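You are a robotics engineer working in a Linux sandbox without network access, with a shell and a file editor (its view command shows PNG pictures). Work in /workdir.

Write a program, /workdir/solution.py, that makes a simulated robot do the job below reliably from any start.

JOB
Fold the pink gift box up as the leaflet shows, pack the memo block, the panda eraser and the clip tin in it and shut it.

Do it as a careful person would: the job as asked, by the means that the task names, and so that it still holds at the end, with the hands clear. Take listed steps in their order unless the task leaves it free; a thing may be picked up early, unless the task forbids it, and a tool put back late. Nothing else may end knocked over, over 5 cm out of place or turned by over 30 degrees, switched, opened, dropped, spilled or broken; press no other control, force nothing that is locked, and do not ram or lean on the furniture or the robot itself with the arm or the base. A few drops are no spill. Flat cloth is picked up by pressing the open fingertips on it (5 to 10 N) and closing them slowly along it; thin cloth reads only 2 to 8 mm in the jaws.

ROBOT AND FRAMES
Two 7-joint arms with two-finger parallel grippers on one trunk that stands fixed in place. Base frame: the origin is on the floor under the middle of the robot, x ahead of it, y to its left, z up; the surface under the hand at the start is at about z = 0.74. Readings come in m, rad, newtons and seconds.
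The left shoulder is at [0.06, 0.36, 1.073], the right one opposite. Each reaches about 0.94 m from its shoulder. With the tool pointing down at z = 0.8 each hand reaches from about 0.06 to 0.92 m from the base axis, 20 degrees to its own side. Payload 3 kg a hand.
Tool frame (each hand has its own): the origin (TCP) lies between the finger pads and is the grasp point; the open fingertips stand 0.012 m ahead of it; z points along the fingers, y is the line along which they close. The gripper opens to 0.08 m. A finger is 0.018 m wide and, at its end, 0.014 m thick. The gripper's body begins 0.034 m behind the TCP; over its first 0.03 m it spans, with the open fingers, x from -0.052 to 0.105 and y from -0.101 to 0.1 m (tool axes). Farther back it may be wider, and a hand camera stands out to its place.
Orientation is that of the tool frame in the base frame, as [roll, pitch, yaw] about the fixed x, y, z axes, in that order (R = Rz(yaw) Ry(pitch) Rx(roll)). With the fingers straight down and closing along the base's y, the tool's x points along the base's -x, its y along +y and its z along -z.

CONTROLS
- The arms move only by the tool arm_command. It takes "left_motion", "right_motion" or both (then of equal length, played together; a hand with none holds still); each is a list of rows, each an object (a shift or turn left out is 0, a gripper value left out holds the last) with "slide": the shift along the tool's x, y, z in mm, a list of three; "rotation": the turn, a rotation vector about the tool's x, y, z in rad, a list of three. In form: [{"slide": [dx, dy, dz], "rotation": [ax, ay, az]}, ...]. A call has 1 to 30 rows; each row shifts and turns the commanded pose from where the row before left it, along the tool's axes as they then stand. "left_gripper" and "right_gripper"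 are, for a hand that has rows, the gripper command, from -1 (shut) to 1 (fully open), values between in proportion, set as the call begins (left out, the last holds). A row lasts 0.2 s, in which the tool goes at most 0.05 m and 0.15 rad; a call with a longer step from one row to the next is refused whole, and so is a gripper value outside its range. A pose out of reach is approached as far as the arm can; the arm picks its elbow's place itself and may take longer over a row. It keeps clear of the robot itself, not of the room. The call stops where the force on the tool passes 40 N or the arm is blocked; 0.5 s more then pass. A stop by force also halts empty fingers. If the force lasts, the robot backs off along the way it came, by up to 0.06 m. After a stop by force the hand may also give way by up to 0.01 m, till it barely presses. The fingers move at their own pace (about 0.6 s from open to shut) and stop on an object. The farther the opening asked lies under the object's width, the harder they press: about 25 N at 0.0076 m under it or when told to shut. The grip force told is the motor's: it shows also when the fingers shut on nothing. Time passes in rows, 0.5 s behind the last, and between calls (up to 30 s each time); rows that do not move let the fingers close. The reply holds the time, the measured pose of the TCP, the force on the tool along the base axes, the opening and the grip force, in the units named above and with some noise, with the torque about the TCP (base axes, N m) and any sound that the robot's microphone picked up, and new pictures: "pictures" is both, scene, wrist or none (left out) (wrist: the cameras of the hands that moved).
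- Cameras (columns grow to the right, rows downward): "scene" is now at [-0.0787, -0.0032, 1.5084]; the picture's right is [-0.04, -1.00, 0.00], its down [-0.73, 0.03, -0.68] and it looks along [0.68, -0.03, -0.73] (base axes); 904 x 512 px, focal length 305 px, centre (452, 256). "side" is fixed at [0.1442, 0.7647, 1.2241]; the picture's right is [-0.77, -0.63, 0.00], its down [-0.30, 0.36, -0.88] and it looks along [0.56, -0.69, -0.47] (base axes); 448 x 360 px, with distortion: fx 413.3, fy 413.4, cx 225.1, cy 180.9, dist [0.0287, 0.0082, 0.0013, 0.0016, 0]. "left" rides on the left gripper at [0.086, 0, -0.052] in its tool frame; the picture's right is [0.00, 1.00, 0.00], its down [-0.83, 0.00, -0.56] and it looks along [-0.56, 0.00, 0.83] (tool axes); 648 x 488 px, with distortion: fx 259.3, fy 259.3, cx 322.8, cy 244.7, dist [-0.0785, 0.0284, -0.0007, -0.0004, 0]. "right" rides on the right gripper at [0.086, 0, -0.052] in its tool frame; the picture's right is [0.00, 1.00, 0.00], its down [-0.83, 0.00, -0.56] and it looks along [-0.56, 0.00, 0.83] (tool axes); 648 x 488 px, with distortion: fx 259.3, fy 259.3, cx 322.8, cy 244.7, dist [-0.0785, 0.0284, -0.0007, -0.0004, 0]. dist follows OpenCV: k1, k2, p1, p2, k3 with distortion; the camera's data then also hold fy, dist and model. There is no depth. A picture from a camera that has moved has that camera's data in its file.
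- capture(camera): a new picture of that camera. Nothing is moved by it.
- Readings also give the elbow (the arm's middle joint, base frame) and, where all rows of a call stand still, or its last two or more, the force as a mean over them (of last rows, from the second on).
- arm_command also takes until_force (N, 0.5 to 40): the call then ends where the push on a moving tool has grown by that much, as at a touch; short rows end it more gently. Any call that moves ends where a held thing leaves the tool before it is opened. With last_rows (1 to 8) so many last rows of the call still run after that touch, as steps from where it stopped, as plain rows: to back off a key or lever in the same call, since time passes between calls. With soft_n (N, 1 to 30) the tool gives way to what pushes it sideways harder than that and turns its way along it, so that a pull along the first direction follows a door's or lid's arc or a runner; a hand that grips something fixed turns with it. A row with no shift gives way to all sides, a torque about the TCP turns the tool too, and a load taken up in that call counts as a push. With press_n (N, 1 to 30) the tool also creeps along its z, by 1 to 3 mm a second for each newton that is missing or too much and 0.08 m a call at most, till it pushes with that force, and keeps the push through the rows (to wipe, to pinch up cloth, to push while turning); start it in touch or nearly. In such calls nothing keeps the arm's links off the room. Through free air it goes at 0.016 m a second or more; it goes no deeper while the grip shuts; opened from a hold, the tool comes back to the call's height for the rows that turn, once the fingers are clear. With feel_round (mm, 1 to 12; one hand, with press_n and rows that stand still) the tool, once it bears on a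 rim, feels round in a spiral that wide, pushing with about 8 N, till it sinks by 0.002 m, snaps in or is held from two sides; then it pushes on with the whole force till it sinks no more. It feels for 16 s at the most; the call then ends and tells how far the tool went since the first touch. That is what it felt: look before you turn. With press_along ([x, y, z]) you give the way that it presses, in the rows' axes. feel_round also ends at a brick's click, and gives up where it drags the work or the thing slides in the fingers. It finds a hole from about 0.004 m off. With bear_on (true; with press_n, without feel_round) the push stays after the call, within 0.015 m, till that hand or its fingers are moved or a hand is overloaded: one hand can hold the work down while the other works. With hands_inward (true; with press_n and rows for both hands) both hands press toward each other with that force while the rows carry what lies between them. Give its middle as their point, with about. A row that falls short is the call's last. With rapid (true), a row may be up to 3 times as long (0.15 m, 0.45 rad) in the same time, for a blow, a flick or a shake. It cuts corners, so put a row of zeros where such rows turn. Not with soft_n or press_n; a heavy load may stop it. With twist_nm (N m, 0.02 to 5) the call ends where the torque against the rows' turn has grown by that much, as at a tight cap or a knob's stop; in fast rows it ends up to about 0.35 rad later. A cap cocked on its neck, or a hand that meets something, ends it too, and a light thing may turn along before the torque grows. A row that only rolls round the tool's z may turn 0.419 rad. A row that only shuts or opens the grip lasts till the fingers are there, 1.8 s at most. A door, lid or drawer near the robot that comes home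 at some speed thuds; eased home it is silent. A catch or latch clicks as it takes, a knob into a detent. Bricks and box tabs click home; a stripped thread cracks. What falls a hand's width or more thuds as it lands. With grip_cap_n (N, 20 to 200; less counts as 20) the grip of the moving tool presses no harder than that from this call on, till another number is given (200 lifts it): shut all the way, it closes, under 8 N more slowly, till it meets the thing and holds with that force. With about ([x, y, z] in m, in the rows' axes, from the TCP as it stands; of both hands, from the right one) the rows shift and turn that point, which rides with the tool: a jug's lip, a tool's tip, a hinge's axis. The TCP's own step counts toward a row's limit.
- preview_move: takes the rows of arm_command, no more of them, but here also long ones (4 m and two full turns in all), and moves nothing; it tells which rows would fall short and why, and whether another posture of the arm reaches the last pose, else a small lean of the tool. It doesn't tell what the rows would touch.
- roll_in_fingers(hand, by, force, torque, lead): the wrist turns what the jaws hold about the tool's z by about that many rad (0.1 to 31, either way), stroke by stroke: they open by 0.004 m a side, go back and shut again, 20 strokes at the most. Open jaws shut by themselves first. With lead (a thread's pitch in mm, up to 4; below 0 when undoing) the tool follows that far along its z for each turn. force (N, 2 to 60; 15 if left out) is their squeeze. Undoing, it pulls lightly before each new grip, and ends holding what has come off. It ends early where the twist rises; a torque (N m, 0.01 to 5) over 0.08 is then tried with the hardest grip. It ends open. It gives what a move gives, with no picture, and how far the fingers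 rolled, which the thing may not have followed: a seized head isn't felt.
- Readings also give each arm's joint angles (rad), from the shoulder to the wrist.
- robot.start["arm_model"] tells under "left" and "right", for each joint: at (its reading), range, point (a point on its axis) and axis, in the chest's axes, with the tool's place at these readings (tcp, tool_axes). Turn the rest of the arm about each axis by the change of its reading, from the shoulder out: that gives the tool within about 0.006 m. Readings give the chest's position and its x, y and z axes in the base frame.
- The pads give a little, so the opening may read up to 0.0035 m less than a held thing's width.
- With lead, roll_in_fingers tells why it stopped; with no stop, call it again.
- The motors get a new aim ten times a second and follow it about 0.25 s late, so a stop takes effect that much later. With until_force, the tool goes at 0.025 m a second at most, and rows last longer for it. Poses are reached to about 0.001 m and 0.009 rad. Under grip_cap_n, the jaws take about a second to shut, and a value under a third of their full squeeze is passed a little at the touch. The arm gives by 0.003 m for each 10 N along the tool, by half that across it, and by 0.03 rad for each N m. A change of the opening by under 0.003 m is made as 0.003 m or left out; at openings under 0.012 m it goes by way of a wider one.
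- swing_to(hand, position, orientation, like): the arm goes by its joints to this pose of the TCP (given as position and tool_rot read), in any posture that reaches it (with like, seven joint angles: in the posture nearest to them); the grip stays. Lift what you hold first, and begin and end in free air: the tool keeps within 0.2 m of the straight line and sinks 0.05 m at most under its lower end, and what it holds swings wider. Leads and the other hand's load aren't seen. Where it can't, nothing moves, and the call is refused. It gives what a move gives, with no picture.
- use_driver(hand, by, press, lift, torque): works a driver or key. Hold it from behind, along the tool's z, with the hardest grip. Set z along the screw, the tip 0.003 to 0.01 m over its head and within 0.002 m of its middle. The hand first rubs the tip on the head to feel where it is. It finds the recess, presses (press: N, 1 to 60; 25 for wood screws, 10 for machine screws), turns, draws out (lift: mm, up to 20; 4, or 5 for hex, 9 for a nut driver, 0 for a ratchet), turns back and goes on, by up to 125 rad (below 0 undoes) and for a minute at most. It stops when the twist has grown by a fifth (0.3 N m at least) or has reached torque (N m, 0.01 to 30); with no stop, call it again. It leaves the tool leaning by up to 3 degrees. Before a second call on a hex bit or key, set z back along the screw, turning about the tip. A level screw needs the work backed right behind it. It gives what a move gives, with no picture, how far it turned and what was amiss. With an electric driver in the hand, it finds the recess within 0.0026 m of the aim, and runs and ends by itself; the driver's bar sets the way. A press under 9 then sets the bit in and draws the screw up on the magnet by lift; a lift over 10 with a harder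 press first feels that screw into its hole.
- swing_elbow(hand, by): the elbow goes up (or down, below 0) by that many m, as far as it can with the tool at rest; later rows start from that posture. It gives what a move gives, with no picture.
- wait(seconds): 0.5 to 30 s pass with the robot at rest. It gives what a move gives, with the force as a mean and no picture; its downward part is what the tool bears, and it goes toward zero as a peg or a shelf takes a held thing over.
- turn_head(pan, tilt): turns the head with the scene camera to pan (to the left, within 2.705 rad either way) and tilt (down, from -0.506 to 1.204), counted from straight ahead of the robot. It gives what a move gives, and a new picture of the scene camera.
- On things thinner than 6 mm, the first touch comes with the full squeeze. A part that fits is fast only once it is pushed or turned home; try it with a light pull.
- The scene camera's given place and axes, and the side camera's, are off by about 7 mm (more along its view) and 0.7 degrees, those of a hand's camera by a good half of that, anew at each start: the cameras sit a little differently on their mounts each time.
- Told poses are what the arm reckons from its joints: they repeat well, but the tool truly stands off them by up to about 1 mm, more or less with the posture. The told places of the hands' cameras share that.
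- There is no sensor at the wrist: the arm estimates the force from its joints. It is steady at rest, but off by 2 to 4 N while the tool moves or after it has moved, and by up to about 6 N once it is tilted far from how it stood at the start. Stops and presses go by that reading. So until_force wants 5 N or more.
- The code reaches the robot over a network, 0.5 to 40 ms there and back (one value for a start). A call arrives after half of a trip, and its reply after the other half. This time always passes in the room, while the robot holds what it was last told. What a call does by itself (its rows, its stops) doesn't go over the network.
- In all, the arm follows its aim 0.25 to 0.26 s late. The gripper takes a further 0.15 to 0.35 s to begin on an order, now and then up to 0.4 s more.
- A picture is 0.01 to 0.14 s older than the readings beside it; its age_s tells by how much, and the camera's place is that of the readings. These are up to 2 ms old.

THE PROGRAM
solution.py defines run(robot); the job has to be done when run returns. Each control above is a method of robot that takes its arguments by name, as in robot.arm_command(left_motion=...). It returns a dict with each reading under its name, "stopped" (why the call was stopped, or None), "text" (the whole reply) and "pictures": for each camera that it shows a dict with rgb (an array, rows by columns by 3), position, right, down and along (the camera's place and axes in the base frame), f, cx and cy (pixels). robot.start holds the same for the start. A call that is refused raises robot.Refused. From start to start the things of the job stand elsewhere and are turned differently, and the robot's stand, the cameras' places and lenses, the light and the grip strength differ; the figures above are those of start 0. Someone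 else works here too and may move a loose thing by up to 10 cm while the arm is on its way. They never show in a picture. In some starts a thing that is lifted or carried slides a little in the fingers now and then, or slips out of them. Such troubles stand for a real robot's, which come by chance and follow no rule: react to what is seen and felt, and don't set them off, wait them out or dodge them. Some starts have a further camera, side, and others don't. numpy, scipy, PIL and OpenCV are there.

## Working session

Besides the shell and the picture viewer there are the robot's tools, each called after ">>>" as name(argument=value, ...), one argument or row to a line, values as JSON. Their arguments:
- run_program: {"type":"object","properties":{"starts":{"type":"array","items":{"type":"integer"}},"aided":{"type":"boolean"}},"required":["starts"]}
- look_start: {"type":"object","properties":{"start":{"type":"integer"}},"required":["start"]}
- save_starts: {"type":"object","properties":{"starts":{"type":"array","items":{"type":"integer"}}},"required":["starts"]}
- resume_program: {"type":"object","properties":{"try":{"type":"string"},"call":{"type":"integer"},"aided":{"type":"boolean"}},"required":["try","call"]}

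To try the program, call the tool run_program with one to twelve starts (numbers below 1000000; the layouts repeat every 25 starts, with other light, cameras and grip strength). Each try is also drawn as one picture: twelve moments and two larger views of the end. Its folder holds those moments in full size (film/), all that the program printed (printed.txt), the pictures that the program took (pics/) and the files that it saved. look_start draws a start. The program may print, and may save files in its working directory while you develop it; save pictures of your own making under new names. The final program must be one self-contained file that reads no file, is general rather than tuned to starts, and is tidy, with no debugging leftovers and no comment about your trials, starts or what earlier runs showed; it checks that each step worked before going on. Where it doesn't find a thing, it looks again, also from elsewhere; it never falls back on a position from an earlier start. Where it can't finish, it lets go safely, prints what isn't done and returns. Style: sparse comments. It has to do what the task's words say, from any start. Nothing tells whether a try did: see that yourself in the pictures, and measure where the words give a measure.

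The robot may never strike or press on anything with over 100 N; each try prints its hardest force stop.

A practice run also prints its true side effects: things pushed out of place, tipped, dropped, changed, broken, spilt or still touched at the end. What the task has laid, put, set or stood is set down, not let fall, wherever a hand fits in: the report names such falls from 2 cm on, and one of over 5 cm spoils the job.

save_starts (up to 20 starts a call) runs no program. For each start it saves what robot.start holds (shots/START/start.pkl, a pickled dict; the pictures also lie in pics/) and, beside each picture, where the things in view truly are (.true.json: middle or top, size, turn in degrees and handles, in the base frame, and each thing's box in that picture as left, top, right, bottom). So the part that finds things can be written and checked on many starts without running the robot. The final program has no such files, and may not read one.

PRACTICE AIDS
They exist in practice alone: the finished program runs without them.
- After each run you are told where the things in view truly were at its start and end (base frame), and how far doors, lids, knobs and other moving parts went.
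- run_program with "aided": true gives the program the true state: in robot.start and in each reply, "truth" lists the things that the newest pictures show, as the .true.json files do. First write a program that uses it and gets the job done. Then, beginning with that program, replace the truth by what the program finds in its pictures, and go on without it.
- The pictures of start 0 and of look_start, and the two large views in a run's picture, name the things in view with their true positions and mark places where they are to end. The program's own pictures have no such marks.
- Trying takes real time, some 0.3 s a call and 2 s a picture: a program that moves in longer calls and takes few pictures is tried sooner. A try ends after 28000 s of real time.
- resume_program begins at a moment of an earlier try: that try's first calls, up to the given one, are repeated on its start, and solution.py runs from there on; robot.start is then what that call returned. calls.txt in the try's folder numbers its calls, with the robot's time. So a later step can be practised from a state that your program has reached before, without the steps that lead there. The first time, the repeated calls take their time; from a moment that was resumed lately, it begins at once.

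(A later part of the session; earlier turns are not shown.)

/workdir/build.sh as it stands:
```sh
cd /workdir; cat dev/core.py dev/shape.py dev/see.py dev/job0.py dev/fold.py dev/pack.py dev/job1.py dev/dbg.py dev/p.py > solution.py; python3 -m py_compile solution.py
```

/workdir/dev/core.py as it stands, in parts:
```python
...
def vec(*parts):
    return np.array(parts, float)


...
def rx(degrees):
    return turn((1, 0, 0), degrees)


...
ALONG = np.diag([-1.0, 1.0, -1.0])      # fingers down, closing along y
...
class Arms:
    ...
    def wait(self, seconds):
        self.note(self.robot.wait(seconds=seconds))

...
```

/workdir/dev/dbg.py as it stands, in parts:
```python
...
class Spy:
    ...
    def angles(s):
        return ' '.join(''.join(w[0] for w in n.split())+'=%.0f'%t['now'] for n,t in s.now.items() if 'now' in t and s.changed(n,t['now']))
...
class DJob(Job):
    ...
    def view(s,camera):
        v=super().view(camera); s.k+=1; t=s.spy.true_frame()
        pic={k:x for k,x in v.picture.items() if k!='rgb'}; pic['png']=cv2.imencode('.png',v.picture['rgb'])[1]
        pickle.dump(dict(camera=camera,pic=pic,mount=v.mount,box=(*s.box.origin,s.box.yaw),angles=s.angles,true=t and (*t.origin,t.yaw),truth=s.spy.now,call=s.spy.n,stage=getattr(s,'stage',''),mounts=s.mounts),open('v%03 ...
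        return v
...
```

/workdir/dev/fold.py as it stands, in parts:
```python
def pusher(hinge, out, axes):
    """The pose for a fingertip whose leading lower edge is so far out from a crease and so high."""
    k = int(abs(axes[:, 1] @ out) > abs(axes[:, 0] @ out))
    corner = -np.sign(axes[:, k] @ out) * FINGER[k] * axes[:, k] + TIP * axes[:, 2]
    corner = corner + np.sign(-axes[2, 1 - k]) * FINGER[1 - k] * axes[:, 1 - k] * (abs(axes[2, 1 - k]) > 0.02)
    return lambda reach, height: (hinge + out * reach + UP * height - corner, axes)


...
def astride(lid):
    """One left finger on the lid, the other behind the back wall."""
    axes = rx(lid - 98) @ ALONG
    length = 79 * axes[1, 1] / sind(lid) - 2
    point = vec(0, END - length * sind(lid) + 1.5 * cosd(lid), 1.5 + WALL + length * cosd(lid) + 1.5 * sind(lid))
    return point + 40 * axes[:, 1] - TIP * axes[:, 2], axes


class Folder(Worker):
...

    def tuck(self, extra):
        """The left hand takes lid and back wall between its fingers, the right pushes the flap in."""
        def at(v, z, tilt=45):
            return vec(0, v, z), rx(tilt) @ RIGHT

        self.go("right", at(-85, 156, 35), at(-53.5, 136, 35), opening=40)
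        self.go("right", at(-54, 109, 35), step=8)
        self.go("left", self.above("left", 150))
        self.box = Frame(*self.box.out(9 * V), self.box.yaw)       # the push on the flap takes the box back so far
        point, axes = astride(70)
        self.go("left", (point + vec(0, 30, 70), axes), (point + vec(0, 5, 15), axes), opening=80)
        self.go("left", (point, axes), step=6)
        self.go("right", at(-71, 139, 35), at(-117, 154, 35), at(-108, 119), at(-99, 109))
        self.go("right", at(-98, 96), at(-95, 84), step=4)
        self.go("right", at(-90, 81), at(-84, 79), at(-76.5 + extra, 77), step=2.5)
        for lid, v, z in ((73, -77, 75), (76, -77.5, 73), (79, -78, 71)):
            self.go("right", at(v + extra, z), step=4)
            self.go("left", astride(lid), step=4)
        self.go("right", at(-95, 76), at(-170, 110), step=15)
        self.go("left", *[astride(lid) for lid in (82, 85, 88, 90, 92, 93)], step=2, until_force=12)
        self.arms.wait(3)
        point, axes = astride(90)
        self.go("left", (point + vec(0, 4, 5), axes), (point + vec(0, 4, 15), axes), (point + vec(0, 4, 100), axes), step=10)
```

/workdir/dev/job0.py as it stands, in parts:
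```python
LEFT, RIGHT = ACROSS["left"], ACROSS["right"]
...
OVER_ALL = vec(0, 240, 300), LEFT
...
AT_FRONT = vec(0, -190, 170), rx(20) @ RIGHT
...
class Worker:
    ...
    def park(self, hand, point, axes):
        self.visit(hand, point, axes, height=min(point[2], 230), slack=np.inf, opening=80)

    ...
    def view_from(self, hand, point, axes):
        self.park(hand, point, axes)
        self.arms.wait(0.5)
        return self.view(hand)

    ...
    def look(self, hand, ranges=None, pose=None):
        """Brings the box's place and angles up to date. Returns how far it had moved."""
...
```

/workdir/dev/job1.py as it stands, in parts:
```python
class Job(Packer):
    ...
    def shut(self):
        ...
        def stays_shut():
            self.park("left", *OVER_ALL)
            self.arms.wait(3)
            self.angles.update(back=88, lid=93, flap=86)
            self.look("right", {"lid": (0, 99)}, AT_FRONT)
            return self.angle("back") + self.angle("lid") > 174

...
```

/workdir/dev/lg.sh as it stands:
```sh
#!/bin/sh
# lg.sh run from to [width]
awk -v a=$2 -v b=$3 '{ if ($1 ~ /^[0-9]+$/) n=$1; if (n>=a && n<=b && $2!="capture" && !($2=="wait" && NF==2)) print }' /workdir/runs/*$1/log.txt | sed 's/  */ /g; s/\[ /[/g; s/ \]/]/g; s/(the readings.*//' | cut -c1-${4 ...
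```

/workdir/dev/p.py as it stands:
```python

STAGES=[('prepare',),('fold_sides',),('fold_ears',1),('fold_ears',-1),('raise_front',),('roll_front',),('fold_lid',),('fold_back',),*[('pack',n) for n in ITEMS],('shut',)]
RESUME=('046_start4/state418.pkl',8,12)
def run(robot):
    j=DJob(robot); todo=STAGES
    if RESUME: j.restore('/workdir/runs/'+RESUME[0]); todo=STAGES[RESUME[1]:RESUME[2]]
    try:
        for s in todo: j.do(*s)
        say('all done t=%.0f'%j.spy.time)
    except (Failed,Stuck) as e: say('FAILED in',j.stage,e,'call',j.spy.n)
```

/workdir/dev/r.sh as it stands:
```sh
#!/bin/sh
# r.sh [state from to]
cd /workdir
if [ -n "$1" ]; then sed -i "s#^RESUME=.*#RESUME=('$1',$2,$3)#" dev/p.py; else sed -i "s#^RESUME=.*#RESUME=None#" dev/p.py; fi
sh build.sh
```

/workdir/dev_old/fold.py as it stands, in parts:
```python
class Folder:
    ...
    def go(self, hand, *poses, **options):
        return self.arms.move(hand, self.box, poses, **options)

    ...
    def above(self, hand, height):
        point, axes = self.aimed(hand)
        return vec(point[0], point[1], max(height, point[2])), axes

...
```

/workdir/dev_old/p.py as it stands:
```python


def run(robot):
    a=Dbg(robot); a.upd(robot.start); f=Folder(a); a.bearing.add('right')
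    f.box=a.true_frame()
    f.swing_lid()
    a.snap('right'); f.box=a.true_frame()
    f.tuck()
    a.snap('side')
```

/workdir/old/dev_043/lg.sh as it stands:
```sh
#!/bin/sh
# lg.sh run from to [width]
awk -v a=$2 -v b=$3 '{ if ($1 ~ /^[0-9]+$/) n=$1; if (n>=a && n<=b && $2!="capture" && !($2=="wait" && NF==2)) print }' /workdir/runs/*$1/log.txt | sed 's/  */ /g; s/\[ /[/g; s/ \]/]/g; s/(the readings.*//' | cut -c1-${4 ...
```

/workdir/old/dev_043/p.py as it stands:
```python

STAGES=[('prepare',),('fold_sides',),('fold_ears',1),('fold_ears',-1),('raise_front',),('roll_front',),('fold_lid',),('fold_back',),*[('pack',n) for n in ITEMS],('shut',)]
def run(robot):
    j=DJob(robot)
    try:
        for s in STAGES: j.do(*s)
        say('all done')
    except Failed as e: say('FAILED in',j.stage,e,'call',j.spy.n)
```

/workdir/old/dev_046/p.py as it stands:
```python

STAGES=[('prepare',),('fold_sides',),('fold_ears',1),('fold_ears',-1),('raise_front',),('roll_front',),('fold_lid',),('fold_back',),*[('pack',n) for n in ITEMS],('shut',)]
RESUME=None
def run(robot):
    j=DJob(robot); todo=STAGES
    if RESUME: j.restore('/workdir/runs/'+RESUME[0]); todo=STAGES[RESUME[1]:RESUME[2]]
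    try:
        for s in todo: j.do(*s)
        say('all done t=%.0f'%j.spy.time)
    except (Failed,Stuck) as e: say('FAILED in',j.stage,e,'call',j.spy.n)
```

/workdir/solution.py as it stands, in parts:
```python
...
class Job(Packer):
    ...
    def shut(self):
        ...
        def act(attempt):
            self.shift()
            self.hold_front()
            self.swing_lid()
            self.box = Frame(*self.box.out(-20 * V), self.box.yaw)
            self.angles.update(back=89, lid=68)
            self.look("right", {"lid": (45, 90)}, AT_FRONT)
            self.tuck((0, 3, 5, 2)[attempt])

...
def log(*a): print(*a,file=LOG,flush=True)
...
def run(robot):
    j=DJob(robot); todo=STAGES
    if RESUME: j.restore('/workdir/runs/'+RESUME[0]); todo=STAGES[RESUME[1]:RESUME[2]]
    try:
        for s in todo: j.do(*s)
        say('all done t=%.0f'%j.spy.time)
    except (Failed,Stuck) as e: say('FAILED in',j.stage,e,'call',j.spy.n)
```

View /workdir/runs/047_start4/film.png

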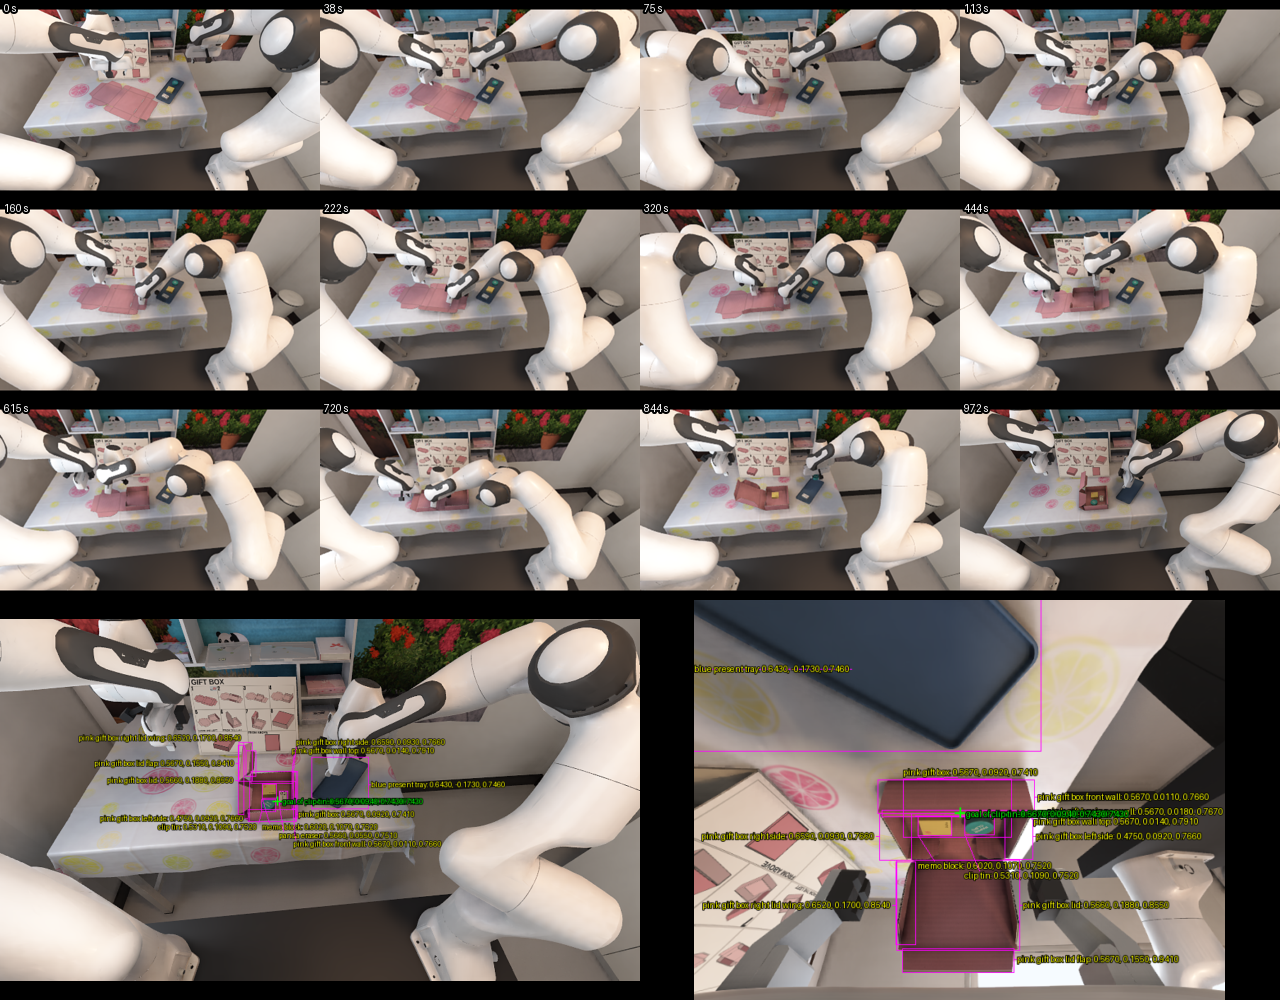

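```bash
cd /workdir; for r in 042_start0 042_start12; do n=$(grep "STAGE shut" runs/$r/log.txt | awk '{print $5}'); sh dev/lg.sh $r $((n+8)) 900 150; echo; done; cat runs/047_start4/joints.txt | tail -1; ls runs/047_start4 | grep state
```

```text
395 l [-0.2 259.4 76.9] F [1 1 -2] w0/20N |o18 [2 1 1] 1 
396 l [0.4 97.5 183.2] F [1 1 -1] w0/19N |o18 [2 1 1] 1 l=20 
397 l [0.1 15.6 157.1] F [2 3 0] w0/20N |o18 [2 1 2] 1 l=37 
398 r [-0.1 -86.1 80.1] e[-0.9 -0.3 17.3] F [1 0 -1] w60 |o3 [2 0 1] 1 
399 r [0.1 -169.3 110.1] F [1 0 0] w40 |o3 [2 -1 1] -0 bw=91 
400 l [0.1 -30.2 100.7] F [1 2 0] w0/20N |o1 [1 -7 1] -0 l=71 
401 r [0.5 -189.9 169.7] F [0 -1 -2] w80 |o2 [1 13 1] -0 
FIT v46 right good 101 0.64 at [579.9 73.7] -1.8 doubt [0.4 0.9 0.4] err [0.5 0.] -0.8 lid=88(71.6)
404 r [0.7 -54.2 135.1] F [0 0 0] w40 |o2 [-1 0 1] 1 
405 r [0.7 -53.4 109.] F [0 0 0] w40 |o2 [-1 0 1] 1 l=72 
406 l [-1.7 -22.6 149.9] F [1 1 -1] w0/19N |o1 [-1 0 1] 1 
407 l [-0.4 59.9 83.8] F [-1 0 -1] w80 |o1 [-1 -9 1] 1 
408 l [-0.7 54.8 68.4] F [1 1 1] w80 |o1 [-1 -9 1] 1 
409 r [0.9 -99.6 108.9] F [2 0 2] w40 |o2 [-1 -10 1] 1 l=67 
410 r [0.7 -95.2 83.8] F [1 -1 1] w40 |o1 [-1 -7 1] 1 lf=63 bw=86 l=78 rbe=89 lbe=89 
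411 r [0.6 -77.5 76.7] F [2 -5 0] w40 |o4 [0 0 1] -0 lf=103 l=76 
412 r [1.2 -77.7 74.8] F [1 -5 0] w40 |o5 [0 0 1] -0 
413 l [-0.5 55.1 67.2] e[-0.5 1.6 0.3] F [0 6 0] w80 |o5 [0 0 1] -0 lf=105 l=78 
414 r [0.6 -77.9 72.6] F [1 -5 0] w40 |o5 [0 0 1] -0 
415 l [-0. 54.1 66.2] e[-0. 1.9 0.6] F [1 6 1] w80 |o6 [1 0 1] -0 l=80 
416 r [0.6 -79.2 70.5] F [1 -6 1] w40 |o6 [1 0 1] -0 lf=103 
417 l [-0.4 53.2 64.6] e[-0.4 2.5 0.4] F [1 8 0] w80 |o8 [0 1 1] -0 l=83 
418 r [-0.2 -168.7 109.7] F [1 1 0] w40 |o3 [0 -2 1] -0 lf=92 
419 l [-0.1 45.7 57.1] F [-1 2 3] w80 |o2 [0 -3 1] -0 l=94 bw=88 lbe=91 rbe=91 lf=86 
421 l [-0.7 50.4 158.9] F [1 2 -1] w80 |o2 [0 -3 1] -0 l=95 lf=85 bw=88 lbe=90 rbe=90 
422 l [-0.9 240.3 300.1] F [-1 0 -1] w80 |o2 [0 -3 1] -0 
424 r [0.4 -188.9 169.2] F [2 0 0] w80 |o1 [0 -3 1] -0 
FIT v47 right good 166 0.88 at [580.2 81.2] -2.3 doubt [0.2 0.3 0.2] err [0.5 1.1] -0.4 lid=88(94.9)
DONE shut edge 466.0 goal [578.5 88.8] tray -51.21931478167288
all done

FIT v38 right good 100 0.96 at [600.4 164.4] 0.5 doubt [0.4 0.2 0.2] err [0.8 -0.] 0.2 
358 r [-1.1 -86. 72.] F [0 -1 1] w60 |o1 [0 0 1] -1 
359 r [-0.5 -86.2 64.4] e[-0.5 -0.2 5.7] F [-1 -1 4] w60 |o2 [0 0 1] -1 TOUCH
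360 r [-0.1 -85.9 64.] F [-4 -2 19] w60 |o2 [0 0 1] -1 
361 l [-0.4 240.5 301.1] F [1 -1 0] w80 |o19 [0 0 1] -1 
FIT v39 left good 200 0.83 at [601.8 164.] 0.5 doubt [0.5 0.8 0.1] err [1.4 -0.4] 0.2 
364 l [-0. 336. 113.2] F [-1 0 1] w0/24N |o19 [-2 0 1] -1 
365 l [-0.9 258.3 78.1] F [1 1 0] w0/25N |o20 [-2 0 1] -1 
366 l [-0.7 97.6 184.1] e[-0.7 -0.1 1.7] F [1 2 0] w0/24N |o19 [-2 1 1] -1 l=21 
367 l [-0. 15.6 158.4] e[-0. -0.2 1.7] F [0 2 1] w0/24N |o19 [-2 1 2] -1 l=37 
368 r [-2. -85.7 81.8] e[-0.5 -0.2 17.8] F [-1 1 1] w60 |o2 [-2 -1 1] -1 
369 r [-0.6 -169.8 110.7] F [1 0 2] w40 |o1 [-2 -4 1] -1 l=36 bw=91 
370 l [0.4 -30.3 101.8] e[0.4 -0.6 1.5] F [-1 1 2] w0/24N |o2 [-2 -9 1] -1 l=70 llw=88 
371 r [0.4 -190.3 170.1] F [-2 -1 -1] w80 |o2 [-2 11 1] -1 
FIT v40 right good 111 0.93 at [599.7 154.6] 0.7 doubt [0.4 0.3 0.3] err [0.1 -0.] 0.5 lid=70(70.3)
374 r [0.7 -54. 135.9] F [-1 -1 -1] w40 |o2 [0 0 1] -1 
375 r [-0.7 -53.6 108.4] F [-2 1 3] w40 |o2 [0 0 1] -1 l=72 
376 l [2.2 -20.8 151.7] e[0.1 -0.4 1.7] F [0 0 -1] w0/24N |o3 [0 0 1] -1 
377 l [0.3 59.3 85.] e[0.3 -0.8 1.8] F [0 2 0] w80 |o3 [0 -9 1] -1 
378 l [0.2 54.7 68.9] F [0 0 1] w80 |o4 [0 -9 1] -1 
379 r [-0.4 -99.5 108.7] F [0 -2 2] w40 |o1 [0 -9 1] -1 lf=57 l=67 
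380 r [-0.3 -95.1 83.5] F [-2 -1 3] w40 |o1 [-1 -5 1] 0 lf=64 l=78 bw=86 rbe=91 lbe=91 
381 r [1. -78.2 76.2] e[1. -1.7 -0.8] F [0 -4 2] w40 |o3 [-2 -1 1] 0 lf=105 l=74 bw=85 rbe=89 lbe=89 
382 r [1. -78. 74.2] F [0 -3 2] w40 |o3 [-2 -1 2] 0 
383 l [0.3 54.5 68.7] e[0.3 0.9 1.8] F [0 4 1] w80 |o4 [-1 -1 1] 0 lf=107 l=77 
384 r [0.8 -78.4 71.8] F [0 -4 2] w40 |o4 [-1 -1 1] 0 
385 l [0.8 53.3 67.2] e[0.8 1.1 1.6] F [0 5 3] w80 |o5 [-1 0 1] 0 l=79 bw=86 
386 r [0.7 -79.4 70.4] F [0 -4 2] w40 |o6 [-1 0 1] 0 lf=106 
387 l [0.6 52.5 66.2] e[0.6 1.7 2.] F [0 5 3] w80 |o5 [-1 0 1] 0 lf=107 l=82 
388 r [-1. -168.9 109.9] F [1 -1 2] w40 |o2 [-1 -2 1] 0 lf=92 
389 l [0.4 45.3 57.8] e[0.4 -0.4 1.7] F [0 0 2] w80 |o2 [-1 -3 1] 0 l=94 bw=88 lf=86 
391 l [-0. 51.2 159.6] e[-0. 0.6 1.6] F [0 -1 -2] w80 |o2 [-1 -3 1] 0 
392 l [-0.1 241.4 301.4] F [0 -1 -1] w80 |o2 [-1 -3 1] 0 
394 r [-0.2 -188.7 169.5] F [0 0 0] w80 |o1 [-1 -3 1] 0 
FIT v41 right good 152 0.96 at [599.4 161.1] 1.0 doubt [0.2 0.3 0.2] err [0.7 -0.] 0.3 lid=88(94.2)
DONE shut edge 502.0 goal [602. 163.9] tray 23.898868773533877
all done

523 0.571 -0.089 -0.501 2.246 -0.059 0.97 -1.466 -0.719 0.597 1.126 2.238 -0.396 0.539 -0.939
state440.pkl
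state461.pkl
state482.pkl
state524.pkl
```

```bash
cd /workdir; python3 - <<'E'
def sub(f,a,b,n=1):
    s=open(f).read(); assert s.count(a)>=1,(f,a); open(f,'w').write(s.replace(a,b,n))
s=open('dev/fold.py').read()
i=s.index('    def tuck(self, extra):')
s=s[:i]+'''    def tuck(self, extra):
        """The left hand takes lid and back wall between its fingers, the right pushes the flap in."""
        tip = pusher(vec(0, 0, 0), -V, rx(33) @ RIGHT)
        self.go("right", tip(71, 152), tip(40, 131), opening=40)
        self.go("right", tip(40, 104), step=8)
        self.go("left", self.above("left", 150))
        point, axes = astride(70)
        self.go("left", (point + vec(0, 39, 70), axes), (point + vec(0, 14, 15), axes), opening=80)
        self.go("left", (point + 9 * V, axes), (point, axes), step=4)
        self.go("right", tip(57, 130), tip(104, 130), tip(98, 103), step=20)
        self.go("right", tip(92, 91), tip(88.5, 85), tip(82, 79.5), tip(74.5, 76), tip(63.5 - extra, 75), step=2)
        for lid, height in ((73, 73), (76, 71), (79, 69)):
            self.go("right", tip(64 - extra, height), step=4)
            self.go("left", astride(lid), step=4)
        self.go("right", tip(81, 74), tip(156, 110), step=15)
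        self.go("left", *[astride(lid) for lid in (82, 85, 88, 90, 92, 93)], step=2, until_force=12)
        self.arms.wait(3)
        point, axes = astride(90)
        self.go("left", (point + vec(0, 4, 5), axes), (point + vec(0, 4, 15), axes), (point + vec(0, 4, 100), axes), step=10)
'''
open('dev/fold.py','w').write(s)
sub('dev/job1.py','''            self.park("left", *OVER_ALL)
            self.arms.wait(3)
            self.angles.update(back=88, lid=93, flap=86)
            self.look("right", {"lid": (0, 99)}, AT_FRONT)
''','''            self.park("right", *AT_FRONT)
            self.park("left", *OVER_ALL)
            self.arms.wait(3)
            self.angles.update(back=88, lid=93, flap=86)
            self.view('right'); self.view('scene'); self.view_from("left", vec(-60, 20, 260), ALONG)
            self.look("left", {"lid": (0, 99)}, OVER_ALL)
''')
# finer log for the push
sub('dev/fold.py','''        self.go("right", tip(92, 91), tip(88.5, 85), tip(82, 79.5), tip(74.5, 76), tip(63.5 - extra, 75), step=2)
''','''        for pose in (tip(92, 91), tip(88.5, 85), tip(82, 79.5), tip(74.5, 76), tip(63.5 - extra, 75)):
            self.go("right", pose, step=2)
''')
E
sh dev/r.sh 047_start4/state482.pkl 11 12
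```

```text
(no output)
```

>>> resume_program(
  try="047_start4",
  call=482,
  aided=true,
)

```text
start 4: the program ran to its end; ended at 985 s after 50 calls; force stops 0; side effects: none; picture: runs/048_start4/film.png
truly, at the start (base frame, m): pink gift box middle [0.549, 0.138, 0.741], turned -31.0 degrees; memo block middle [0.637, -0.169, 0.753], turned 57.0 degrees; pink gift box inside top [0.55, 0.14, 0.743], turned -31.0 degrees; panda eraser middle [0.572, -0.122, 0.752], turned 48.0 degrees; clip tin middle [0.708, -0.22, 0.753], turned 54.0 degrees; pink gift box left side middle [0.45, 0.198, 0.741], turned to 0.0 degrees (shut 90.0, open 0.0); pink gift box left front ear middle [0.394, 0.106, 0.741], turned to -0.0 degrees (shut 90.0, open 0.0); pink gift box front wall middle [0.494, 0.047, 0.741], turned to -0.0 degrees (shut 90.0, open 0.0); pink gift box left back ear middle [0.505, 0.289, 0.741], turned to 0.0 degrees (shut 90.0, open 0.0); blue present tray middle [0.643, -0.173, 0.746], turned -36.0 degrees; pink gift box back wall middle [0.604, 0.229, 0.741], turned to -0.0 degrees (shut 90.0, open 0.0); pink gift box wall top middle [0.48, 0.023, 0.741], turned to -0.0 degrees (shut 90.0, open 0.0); pink gift box inner wall middle [0.466, 0.0, 0.741], turned to 0.0 degrees (shut 90.0, open 0.0); pink gift box right side middle [0.649, 0.078, 0.741], turned to 0.0 degrees (shut 90.0, open 0.0); pink gift box right front ear middle [0.593, -0.014, 0.741], turned to -0.0 degrees (shut 90.0, open 0.0); pink gift box right back ear middle [0.703, 0.169, 0.741], turned to 0.0 degrees (shut 90.0, open 0.0)
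truly, at the end (base frame, m): pink gift box middle [0.568, 0.078, 0.741], turned 0.0 degrees; memo block middle [0.603, 0.093, 0.752], turned 90.0 degrees; panda eraser middle [0.566, 0.042, 0.751], turned -180.0 degrees; clip tin middle [0.532, 0.095, 0.752], turned 46.0 degrees; pink gift box wall top middle [0.568, 0.0, 0.791], turned to 80.1 degrees (shut 90.0, open 0.0); pink gift box front wall middle [0.568, -0.004, 0.766], turned to 89.5 degrees (shut 90.0, open 0.0); pink gift box inner wall middle [0.568, 0.003, 0.768], turned to 98.9 degrees (shut 90.0, open 0.0); pink gift box lid flap middle [0.568, 0.008, 0.765], turned to 85.5 degrees (shut 90.0, open 0.0); blue present tray middle [0.643, -0.174, 0.746], turned -35.0 degrees; pink gift box lid middle [0.568, 0.085, 0.788], turned to 94.3 degrees (shut 90.0, open 0.0); pink gift box right side middle [0.659, 0.078, 0.766], turned to 89.5 degrees (shut 90.0, open 0.0); pink gift box left lid wing middle [0.481, 0.083, 0.769], turned to 91.3 degrees (shut 90.0, open 0.0); pink gift box left side middle [0.476, 0.078, 0.766], turned to 89.5 degrees (shut 90.0, open 0.0); pink gift box back wall middle [0.568, 0.161, 0.766], turned to 87.6 degrees (shut 90.0, open 0.0); pink gift box left back ear middle [0.504, 0.156, 0.766], turned to 89.8 degrees (shut 90.0, open 0.0); gift box leaflet middle [0.927, 0.19, 0.873], turned -93.0 degrees
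truly, parts that move: pink gift box left side turns from 90 (shut) to 0 (open) degrees: 0 at the start, 0 to 89.5 on the way, 89.5 at the end; pink gift box left front ear turns from 90 (shut) to 0 (open) degrees: -0 at the start, -0 to 90.1 on the way, 89.6 at the end; pink gift box front wall turns from 90 (shut) to 0 (open) degrees: -0 at the start, -0 to 89.9 on the way, 89.5 at the end; pink gift box left back ear turns from 90 (shut) to 0 (open) degrees: 0 at the start, 0 to 90.5 on the way, 89.8 at the end; pink gift box back wall turns from 90 (shut) to 0 (open) degrees: -0 at the start, -0 to 90.5 on the way, 87.6 at the end; pink gift box wall top turns from 90 (shut) to 0 (open) degrees: -0 at the start, -0 to 80.1 on the way, 80.1 at the end; pink gift box inner wall turns from 90 (shut) to 0 (open) degrees: 0 at the start, 0 to 99.1 on the way, 98.9 at the end; pink gift box right side turns from 90 (shut) to 0 (open) degrees: 0 at the start, 0 to 89.5 on the way, 89.5 at the end
all done t=985
```

```bash
cd /workdir; sh dev/lg.sh 048_start4 496 600 170
```

```text
496 r [-0.3 -169.2 110.4] F [1 2 0] w40 |o5 [2 -3 1] -0 l=36 bw=90 
497 l [0.2 -29.8 100.4] F [-1 2 -1] w0/23N |o2 [2 -9 1] -0 l=71 
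498 r [-0.4 -190.3 170.3] F [1 2 -1] w80 |o4 [2 11 1] -0 
FIT v2 right good 116 0.92 at [568.3 79.9] -0.1 doubt [0.4 0.3 0.3] err [0.6 2.2] -0.4 lid=65(71.1)
501 r [0.2 -54.1 136.8] F [1 1 0] w40 |o2 [0 -2 1] 0 
502 r [0.7 -54.2 110.6] e[0.7 -0.5 1.5] F [-1 1 2] w40 |o3 [0 -2 1] 0 
503 l [-2.1 -22.8 149.4] F [-3 1 -2] w0/24N |o2 [0 -2 1] 0 l=72 
504 l [0.4 68.6 82.9] F [-2 2 -2] w80 |o1 [0 -2 1] 0 rbe=90 
505 l [0.3 55.4 67.8] F [1 -1 -1] w80 |o1 [0 -2 1] 0 
506 r [0.2 -110.8 108.3] F [0 2 0] w40 |o2 [0 -2 1] 0 l=69 
507 r [0.1 -105.4 96.5] F [1 2 0] w40 |o3 [0 -2 1] 0 
508 r [-0.3 -102.4 91.] F [1 1 1] w40 |o3 [0 -2 1] 0 lf=59 bw=90 l=70 
509 r [0.4 -95.5 85.1] F [1 0 1] w40 |o2 [0 -2 1] 0 lf=70 l=74 bw=87 rbe=89 
510 r [-0. -88.2 81.7] F [0 -2 -1] w40 |o3 [0 -1 1] 0 lf=82 l=75 bw=85 lbe=89 
511 r [0.1 -77.8 81.] F [1 -2 0] w40 |o4 [0 0 1] 0 lf=100 
512 r [0.4 -78.2 79.8] e[0.4 -0.5 1.7] F [2 -1 0] w40 |o4 [0 0 1] 0 lf=99 
513 l [-0. 54.8 67.] F [1 6 0] w80 |o3 [0 0 1] 0 l=78 
514 r [0. -78.7 77.4] F [2 -3 0] w40 |o6 [0 0 1] 0 
515 l [0.3 53.9 65.6] e[0.3 1.8 0.] F [-2 7 0] w80 |o4 [0 1 1] 0 l=80 bw=86 
516 r [0.5 -78.6 75.4] F [2 -4 1] w40 |o7 [0 1 1] 0 
517 l [0.5 53.9 63.9] e[0.5 3.1 -0.3] F [-1 8 1] w80 |o6 [0 3 1] 0 lf=92 l=83 
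518 r [-0.1 -170. 115.6] F [-1 1 -1] w40 |o2 [0 -1 1] 0 
519 l [0.6 45.9 57.6] F [0 4 5] w80 |o1 [0 -2 1] 0 l=94 bw=88 rbe=90 lbe=90 rs=90 ls=90 lf=86 
521 l [-0.5 51.4 158.5] F [0 1 -1] w80 |o1 [0 -2 1] 0 lf=86 rbe=90 lbe=90 
522 r [-0.8 -189.8 170.3] F [0 1 -1] w80 |o2 [0 -2 1] 0 
523 l [-0.6 240.8 300.1] F [1 4 0] w80 |o1 [0 -2 1] 0 
527 l [-60.8 20.8 258.9] F [-1 3 2] w80 |o1 [0 -2 1] 0 
530 l [-0.8 240.8 299.9] F [0 1 -1] w80 |o1 [0 -2 1] 0 
FIT v6 left good 129 0.84 at [567. 76.4] -0.1 doubt [0.5 0.3 0.3] err [-0.8 -1.6] -0.1 lid=90(94.3)
DONE shut edge 406.0 goal [561. 89.9] tray -50.107971278019306
all done t=985
```

```bash
cd /workdir; sh dev/r.sh 047_start4/state524.pkl 11 12; python3 - <<'E'
s=open('solution.py').read()
s=s.replace("""    try:
        for s in todo""","""    j.stage='x'; j.angles.update(back=88, lid=93, flap=86); j.view('right'); j.view('scene'); j.view_from("left", vec(-60, 20, 260), ALONG); j.look("left", {"lid": (0, 99)}, OVER_ALL); log(j.angles)
    j.angles.update(back=77, lid=51, flap=42)
    try:
        for s in todo""")
open('solution.py','w').write(s)
E
```

```text
(no output)
```

>>> resume_program(
  try="047_start4",
  call=524,
  aided=true,
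)

```text
start 4: the program ran to its end; ended at 1043 s after 46 calls; force stops 1, the hardest at 40 N; side effects: none; picture: runs/049_start4/film.png
truly, at the start (base frame, m): pink gift box middle [0.549, 0.138, 0.741], turned -31.0 degrees; memo block middle [0.637, -0.169, 0.753], turned 57.0 degrees; pink gift box inside top [0.55, 0.14, 0.743], turned -31.0 degrees; panda eraser middle [0.572, -0.122, 0.752], turned 48.0 degrees; clip tin middle [0.708, -0.22, 0.753], turned 54.0 degrees; pink gift box left side middle [0.45, 0.198, 0.741], turned to 0.0 degrees (shut 90.0, open 0.0); pink gift box left front ear middle [0.394, 0.106, 0.741], turned to -0.0 degrees (shut 90.0, open 0.0); pink gift box front wall middle [0.494, 0.047, 0.741], turned to -0.0 degrees (shut 90.0, open 0.0); pink gift box left back ear middle [0.505, 0.289, 0.741], turned to 0.0 degrees (shut 90.0, open 0.0); blue present tray middle [0.643, -0.173, 0.746], turned -36.0 degrees; pink gift box back wall middle [0.604, 0.229, 0.741], turned to -0.0 degrees (shut 90.0, open 0.0); pink gift box wall top middle [0.48, 0.023, 0.741], turned to -0.0 degrees (shut 90.0, open 0.0); pink gift box inner wall middle [0.466, 0.0, 0.741], turned to 0.0 degrees (shut 90.0, open 0.0); pink gift box right side middle [0.649, 0.078, 0.741], turned to 0.0 degrees (shut 90.0, open 0.0); pink gift box right front ear middle [0.593, -0.014, 0.741], turned to -0.0 degrees (shut 90.0, open 0.0); pink gift box right back ear middle [0.703, 0.169, 0.741], turned to 0.0 degrees (shut 90.0, open 0.0)
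truly, at the end (base frame, m): pink gift box middle [0.568, 0.089, 0.741], turned 0.0 degrees; memo block middle [0.602, 0.103, 0.752], turned 90.0 degrees; panda eraser middle [0.566, 0.052, 0.751], turned -179.0 degrees; clip tin middle [0.531, 0.105, 0.752], turned 46.0 degrees; pink gift box wall top middle [0.568, 0.01, 0.791], turned to 80.1 degrees (shut 90.0, open 0.0); pink gift box front wall middle [0.568, 0.007, 0.766], turned to 89.5 degrees (shut 90.0, open 0.0); pink gift box inner wall middle [0.568, 0.014, 0.768], turned to 98.9 degrees (shut 90.0, open 0.0); pink gift box lid flap middle [0.568, 0.019, 0.764], turned to 84.9 degrees (shut 90.0, open 0.0); blue present tray middle [0.643, -0.174, 0.746], turned -35.0 degrees; pink gift box lid middle [0.568, 0.096, 0.787], turned to 94.8 degrees (shut 90.0, open 0.0); pink gift box left side middle [0.476, 0.089, 0.766], turned to 89.7 degrees (shut 90.0, open 0.0); pink gift box left lid wing middle [0.481, 0.093, 0.768], turned to 91.3 degrees (shut 90.0, open 0.0); pink gift box right side middle [0.659, 0.089, 0.766], turned to 89.7 degrees (shut 90.0, open 0.0); pink gift box back wall middle [0.567, 0.172, 0.766], turned to 87.6 degrees (shut 90.0, open 0.0); pink gift box left back ear middle [0.503, 0.167, 0.766], turned to 89.5 degrees (shut 90.0, open 0.0); gift box leaflet middle [0.927, 0.19, 0.873], turned -93.0 degrees
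truly, parts that move: pink gift box left side turns from 90 (shut) to 0 (open) degrees: 0 at the start, 0 to 89.7 on the way, 89.7 at the end; pink gift box left front ear turns from 90 (shut) to 0 (open) degrees: -0 at the start, -0 to 89.8 on the way, 89.6 at the end; pink gift box front wall turns from 90 (shut) to 0 (open) degrees: -0 at the start, -0 to 89.8 on the way, 89.5 at the end; pink gift box left back ear turns from 90 (shut) to 0 (open) degrees: 0 at the start, 0 to 90.8 on the way, 89.5 at the end; pink gift box back wall turns from 90 (shut) to 0 (open) degrees: -0 at the start, -0 to 90.5 on the way, 87.6 at the end; pink gift box wall top turns from 90 (shut) to 0 (open) degrees: -0 at the start, -0 to 80.1 on the way, 80.1 at the end; pink gift box inner wall turns from 90 (shut) to 0 (open) degrees: 0 at the start, 0 to 99.1 on the way, 98.9 at the end; pink gift box right side turns from 90 (shut) to 0 (open) degrees: 0 at the start, 0 to 89.7 on the way, 89.7 at the end
HARD at call 553
RETREAT Stuck('stopped in row 2 (left hand): the force on the tool passed its limit at 40 N (the r call 553
all done t=1043
```

```bash
cd /workdir; sh dev/lg.sh 049_start4 520 640 190
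```

```text
527 l [-60.6 20. 260.7] F [-1 4 1] w80 |o1 [0 -7 1] 0 llw=91 lbe=90 
530 l [-0.7 240.1 300.4] F [-1 2 0] w80 |o1 [0 -7 1] 0 
FIT v4 left good 122 0.90 at [566.2 87.] -0.0 doubt [0.5 0.3 0.3] err [-0.6 -1.2] -0.0 lid=91(94.9)
{'far': np.float64(91.62169644507581), 'near': np.float64(92.04417716254389), 'far front ear': np.float64(91.25700821239214), 'near front ear': np.float64(91.74607469596592), 'near back ear'
STAGE shut () call 532 t=982
533 l [-0.6 239.5 300.1] F [-1 3 0] w80 |o1 [1 1 1] 0 
534 r [-0.6 -85.2 73.2] F [0 2 1] w60 |o2 [1 1 1] 0 
535 r [-0.6 -85.6 73.1] F [0 2 0] w60 |o2 [1 1 1] 0 
536 r [0.1 -85.5 62.6] e[0.1 0.5 3.9] F [0 1 0] w60 |o2 [1 2 1] 0 TOUCH
537 r [0.3 -85.2 62.4] F [-4 -1 18] w60 |o2 [1 2 1] 0 
538 l [-0.9 239.6 300.4] F [-1 1 1] w80 |o19 [1 2 1] 0 
FIT v5 left good 114 0.74 at [567.6 87.5] -0.1 doubt [0.3 0.3 0.3] err [0.2 -1.3] -0.2 
541 l [-1.9 335.4 112.] e[-1.9 -0.6 -0.6] F [0 1 -1] w0/21N |o19 [-1 2 1] 0 
542 l [-2.2 257.6 76.4] e[-2.2 -1.4 -0.2] F [-1 2 -1] w0/21N |o18 [-1 2 1] 0 
543 l [-1.6 96.6 183.3] e[-1.6 -1. 0.9] F [0 2 -2] w0/21N |o18 [0 2 1] 0 
544 l [-1.8 14.5 158.] e[-1.8 -1.2 1.3] F [0 -1 -2] w0/21N |o18 [0 2 1] 0 
545 r [-1.2 -85.6 79.8] e[-0.2 0.1 17.4] F [0 1 0] w60 |o2 [0 2 1] 0 
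546 r [-0.4 -170.3 110.1] F [1 2 -1] w40 |o2 [0 2 1] 0 
547 l [-1.3 -31.4 101.2] e[-1.3 -1.7 0.9] F [-1 2 1] w0/21N |o2 [0 2 1] 0 
548 r [-0.4 -190.2 170.6] F [0 1 -1] w80 |o1 [0 22 1] 0 
FIT v6 right good 120 0.95 at [567.5 90.8] -0.2 doubt [0.2 0.3 0.2] err [-0.1 1.8] -0.3 lid=88(94.8)
551 r [-0.4 -54. 136.7] F [0 1 0] w40 |o1 [0 -2 1] 0 
552 r [1.1 -56.2 114.9] e[1.1 -2.5 5.8] F [-1 -5 13] w40 |o15 [0 -2 1] 0 
HARD at call 553
553 l [-0.9 -25.3 124.8] e[-1. 7.7 -25.2] F [-3 4 2] w10 |o3 [0 -2 1] 0 stopped in row 2 (left hand): the force on the tool passed its limit at 40 N 
RETREAT Stuck('stopped in row 2 (left hand): the force on the tool passed its limit at 40 N (the r call 553
554 l [-1.2 -25.5 148.] e[-0.3 -0.2 -2.] F [0 3 0] w0 |o1 [0 -2 1] 0 
555 r [3.8 -61.1 164.3] e[3.8 -7.4 14.3] ea3 F [0 2 -1] w40 |o2 [0 -2 1] 0 
556 l [-1.2 -25.5 147.6] e[-0.3 -0.2 -2.4] F [1 2 -1] w0 |o2 [0 -2 1] 0 
557 r [3.8 -60.8 164.8] e[3.8 -7.1 14.8] ea3 F [0 2 -1] w40 |o2 [0 -2 1] 0 
558 r [4. -198.3 178.3] e[4. -8.3 8.3] ea3 F [1 2 0] w80 |o2 [0 -2 1] 0 
559 r [0.3 -190. 170.7] F [-1 1 0] w80 |o2 [0 -2 1] 0 
560 l [-0.8 238.9 300.6] F [1 4 1] w80 |o1 [0 -2 1] 0 
564 l [-60.2 18.1 257.4] e[-0.2 -1.9 -2.6] F [0 2 2] w80 |o2 [0 -2 1] 0 
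565 l [-60.3 19.8 259.3] F [1 3 2] w80 |o2 [0 -2 1] 0 
568 l [0. 239.8 299.7] F [1 4 2] w80 |o2 [0 -2 1] 0 
FIT v10 left good 120 0.90 at [566.8 87.7] 0.1 doubt [0.5 0.3 0.3] err [-0.8 -1.3] -0.0 lid=91(94.8)
DONE shut edge 406.0 goal [561. 89.9] tray -50.107971278019306
all done t=1043
```

```bash
cd /workdir; python3 - <<'E'
def sub(f,a,b,n=1):
    s=open(f).read(); assert s.count(a)>=1,(f,a); open(f,'w').write(s.replace(a,b,n))
sub('dev/fold.py','''        tip = pusher(vec(0, 0, 0), -V, rx(33) @ RIGHT)
        self.go("right", tip(71, 152), tip(40, 131), opening=40)
        self.go("right", tip(40, 104), step=8)
''','''        low, tip = (pusher(vec(0, 0, 0), -V, rx(tilt) @ RIGHT) for tilt in (45, 33))
        self.go("right", low(73, 152), low(42, 131), opening=44)
        self.go("right", low(42, 106.5), step=6)
''')
sub('dev/fold.py','self.go("right", tip(57, 130), tip(104, 130), tip(98, 103), step=20)','self.go("right", low(57, 130), tip(104, 130), tip(98, 103), step=20)')
E
sh dev/r.sh 047_start4/state482.pkl 11 12; sed -i 's/self.tuck((0, 3, 5, 2)\[attempt\])/self.tuck((-28, 0, 3, 2)[attempt])/; s/tip(88.5, 85), tip(82, 79.5), tip(74.5, 76), tip(63.5 - extra, 75))/tip(88.5, 85), tip(82, 79.5), tip(74.5, 76), tip(63.5 - extra, 75))[:5 if extra>-9 else 1]/' solution.py
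```

```text
(no output)
```

>>> resume_program(
  try="047_start4",
  call=482,
  aided=true,
)

```text
start 4: the program ran to its end; ended at 1199 s after 171 calls; force stops 3, the hardest at 58 N; side effects: none; picture: runs/050_start4/film.png
truly, at the start (base frame, m): pink gift box middle [0.549, 0.138, 0.741], turned -31.0 degrees; memo block middle [0.637, -0.169, 0.753], turned 57.0 degrees; pink gift box inside top [0.55, 0.14, 0.743], turned -31.0 degrees; panda eraser middle [0.572, -0.122, 0.752], turned 48.0 degrees; clip tin middle [0.708, -0.22, 0.753], turned 54.0 degrees; pink gift box left side middle [0.45, 0.198, 0.741], turned to 0.0 degrees (shut 90.0, open 0.0); pink gift box left front ear middle [0.394, 0.106, 0.741], turned to -0.0 degrees (shut 90.0, open 0.0); pink gift box front wall middle [0.494, 0.047, 0.741], turned to -0.0 degrees (shut 90.0, open 0.0); pink gift box left back ear middle [0.505, 0.289, 0.741], turned to 0.0 degrees (shut 90.0, open 0.0); blue present tray middle [0.643, -0.173, 0.746], turned -36.0 degrees; pink gift box back wall middle [0.604, 0.229, 0.741], turned to -0.0 degrees (shut 90.0, open 0.0); pink gift box wall top middle [0.48, 0.023, 0.741], turned to -0.0 degrees (shut 90.0, open 0.0); pink gift box inner wall middle [0.466, 0.0, 0.741], turned to 0.0 degrees (shut 90.0, open 0.0); pink gift box right side middle [0.649, 0.078, 0.741], turned to 0.0 degrees (shut 90.0, open 0.0); pink gift box right front ear middle [0.593, -0.014, 0.741], turned to -0.0 degrees (shut 90.0, open 0.0); pink gift box right back ear middle [0.703, 0.169, 0.741], turned to 0.0 degrees (shut 90.0, open 0.0)
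truly, at the end (base frame, m): pink gift box middle [0.564, 0.05, 0.741], turned 0.0 degrees; memo block middle [0.601, 0.075, 0.752], turned 90.0 degrees; pink gift box inside top [0.564, 0.052, 0.743], turned 0.0 degrees; panda eraser middle [0.564, 0.024, 0.751], turned -180.0 degrees; clip tin middle [0.529, 0.075, 0.752], turned 46.0 degrees; pink gift box wall top middle [0.564, -0.028, 0.791], turned to 80.5 degrees (shut 90.0, open 0.0); pink gift box front wall middle [0.564, -0.032, 0.766], turned to 89.5 degrees (shut 90.0, open 0.0); pink gift box inner wall middle [0.564, -0.025, 0.768], turned to 98.6 degrees (shut 90.0, open 0.0); pink gift box lid flap middle [0.564, 0.112, 0.94], turned to 44.8 degrees (shut 90.0, open 0.0); blue present tray middle [0.643, -0.207, 0.746], turned -25.0 degrees; pink gift box left side middle [0.472, 0.05, 0.766], turned to 89.4 degrees (shut 90.0, open 0.0); pink gift box right side middle [0.655, 0.05, 0.766], turned to 89.7 degrees (shut 90.0, open 0.0); pink gift box left lid wing middle [0.475, 0.127, 0.854], turned to 85.4 degrees (shut 90.0, open 0.0); pink gift box right lid wing middle [0.652, 0.127, 0.854], turned to 86.0 degrees (shut 90.0, open 0.0); pink gift box lid middle [0.564, 0.146, 0.855], turned to 50.8 degrees (shut 90.0, open 0.0); pink gift box left back ear middle [0.5, 0.128, 0.766], turned to 91.1 degrees (shut 90.0, open 0.0)
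truly, parts that move: pink gift box left side turns from 90 (shut) to 0 (open) degrees: 0 at the start, 0 to 89.4 on the way, 89.4 at the end; pink gift box left front ear turns from 90 (shut) to 0 (open) degrees: -0 at the start, -0 to 90.1 on the way, 89.6 at the end; pink gift box front wall turns from 90 (shut) to 0 (open) degrees: -0 at the start, -0 to 90.5 on the way, 89.5 at the end; pink gift box left back ear turns from 90 (shut) to 0 (open) degrees: 0 at the start, 0 to 123.3 on the way, 91.1 at the end; pink gift box back wall turns from 90 (shut) to 0 (open) degrees: -0 at the start, -0 to 90.5 on the way, 69.5 at the end; pink gift box wall top turns from 90 (shut) to 0 (open) degrees: -0 at the start, -0 to 80.7 on the way, 80.5 at the end; pink gift box inner wall turns from 90 (shut) to 0 (open) degrees: 0 at the start, 0 to 99.8 on the way, 98.6 at the end; pink gift box right side turns from 90 (shut) to 0 (open) degrees: 0 at the start, 0 to 90.2 on the way, 89.7 at the end
HARD at call 559
RETREAT Stuck('stopped in row 15 (left hand): the force on the tool passed its limit at 58 N (the  call 559
HARD at call 599
RETREAT Stuck('stopped in row 6 (left hand): the force on the tool passed its limit at 40 N (the r call 599
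HARD at call 638
RETREAT Stuck('stopped in row 9 (left hand): the force on the tool passed its limit at 50 N (the r call 638
FAILED in shut the lid doesn't stay shut call 653
```

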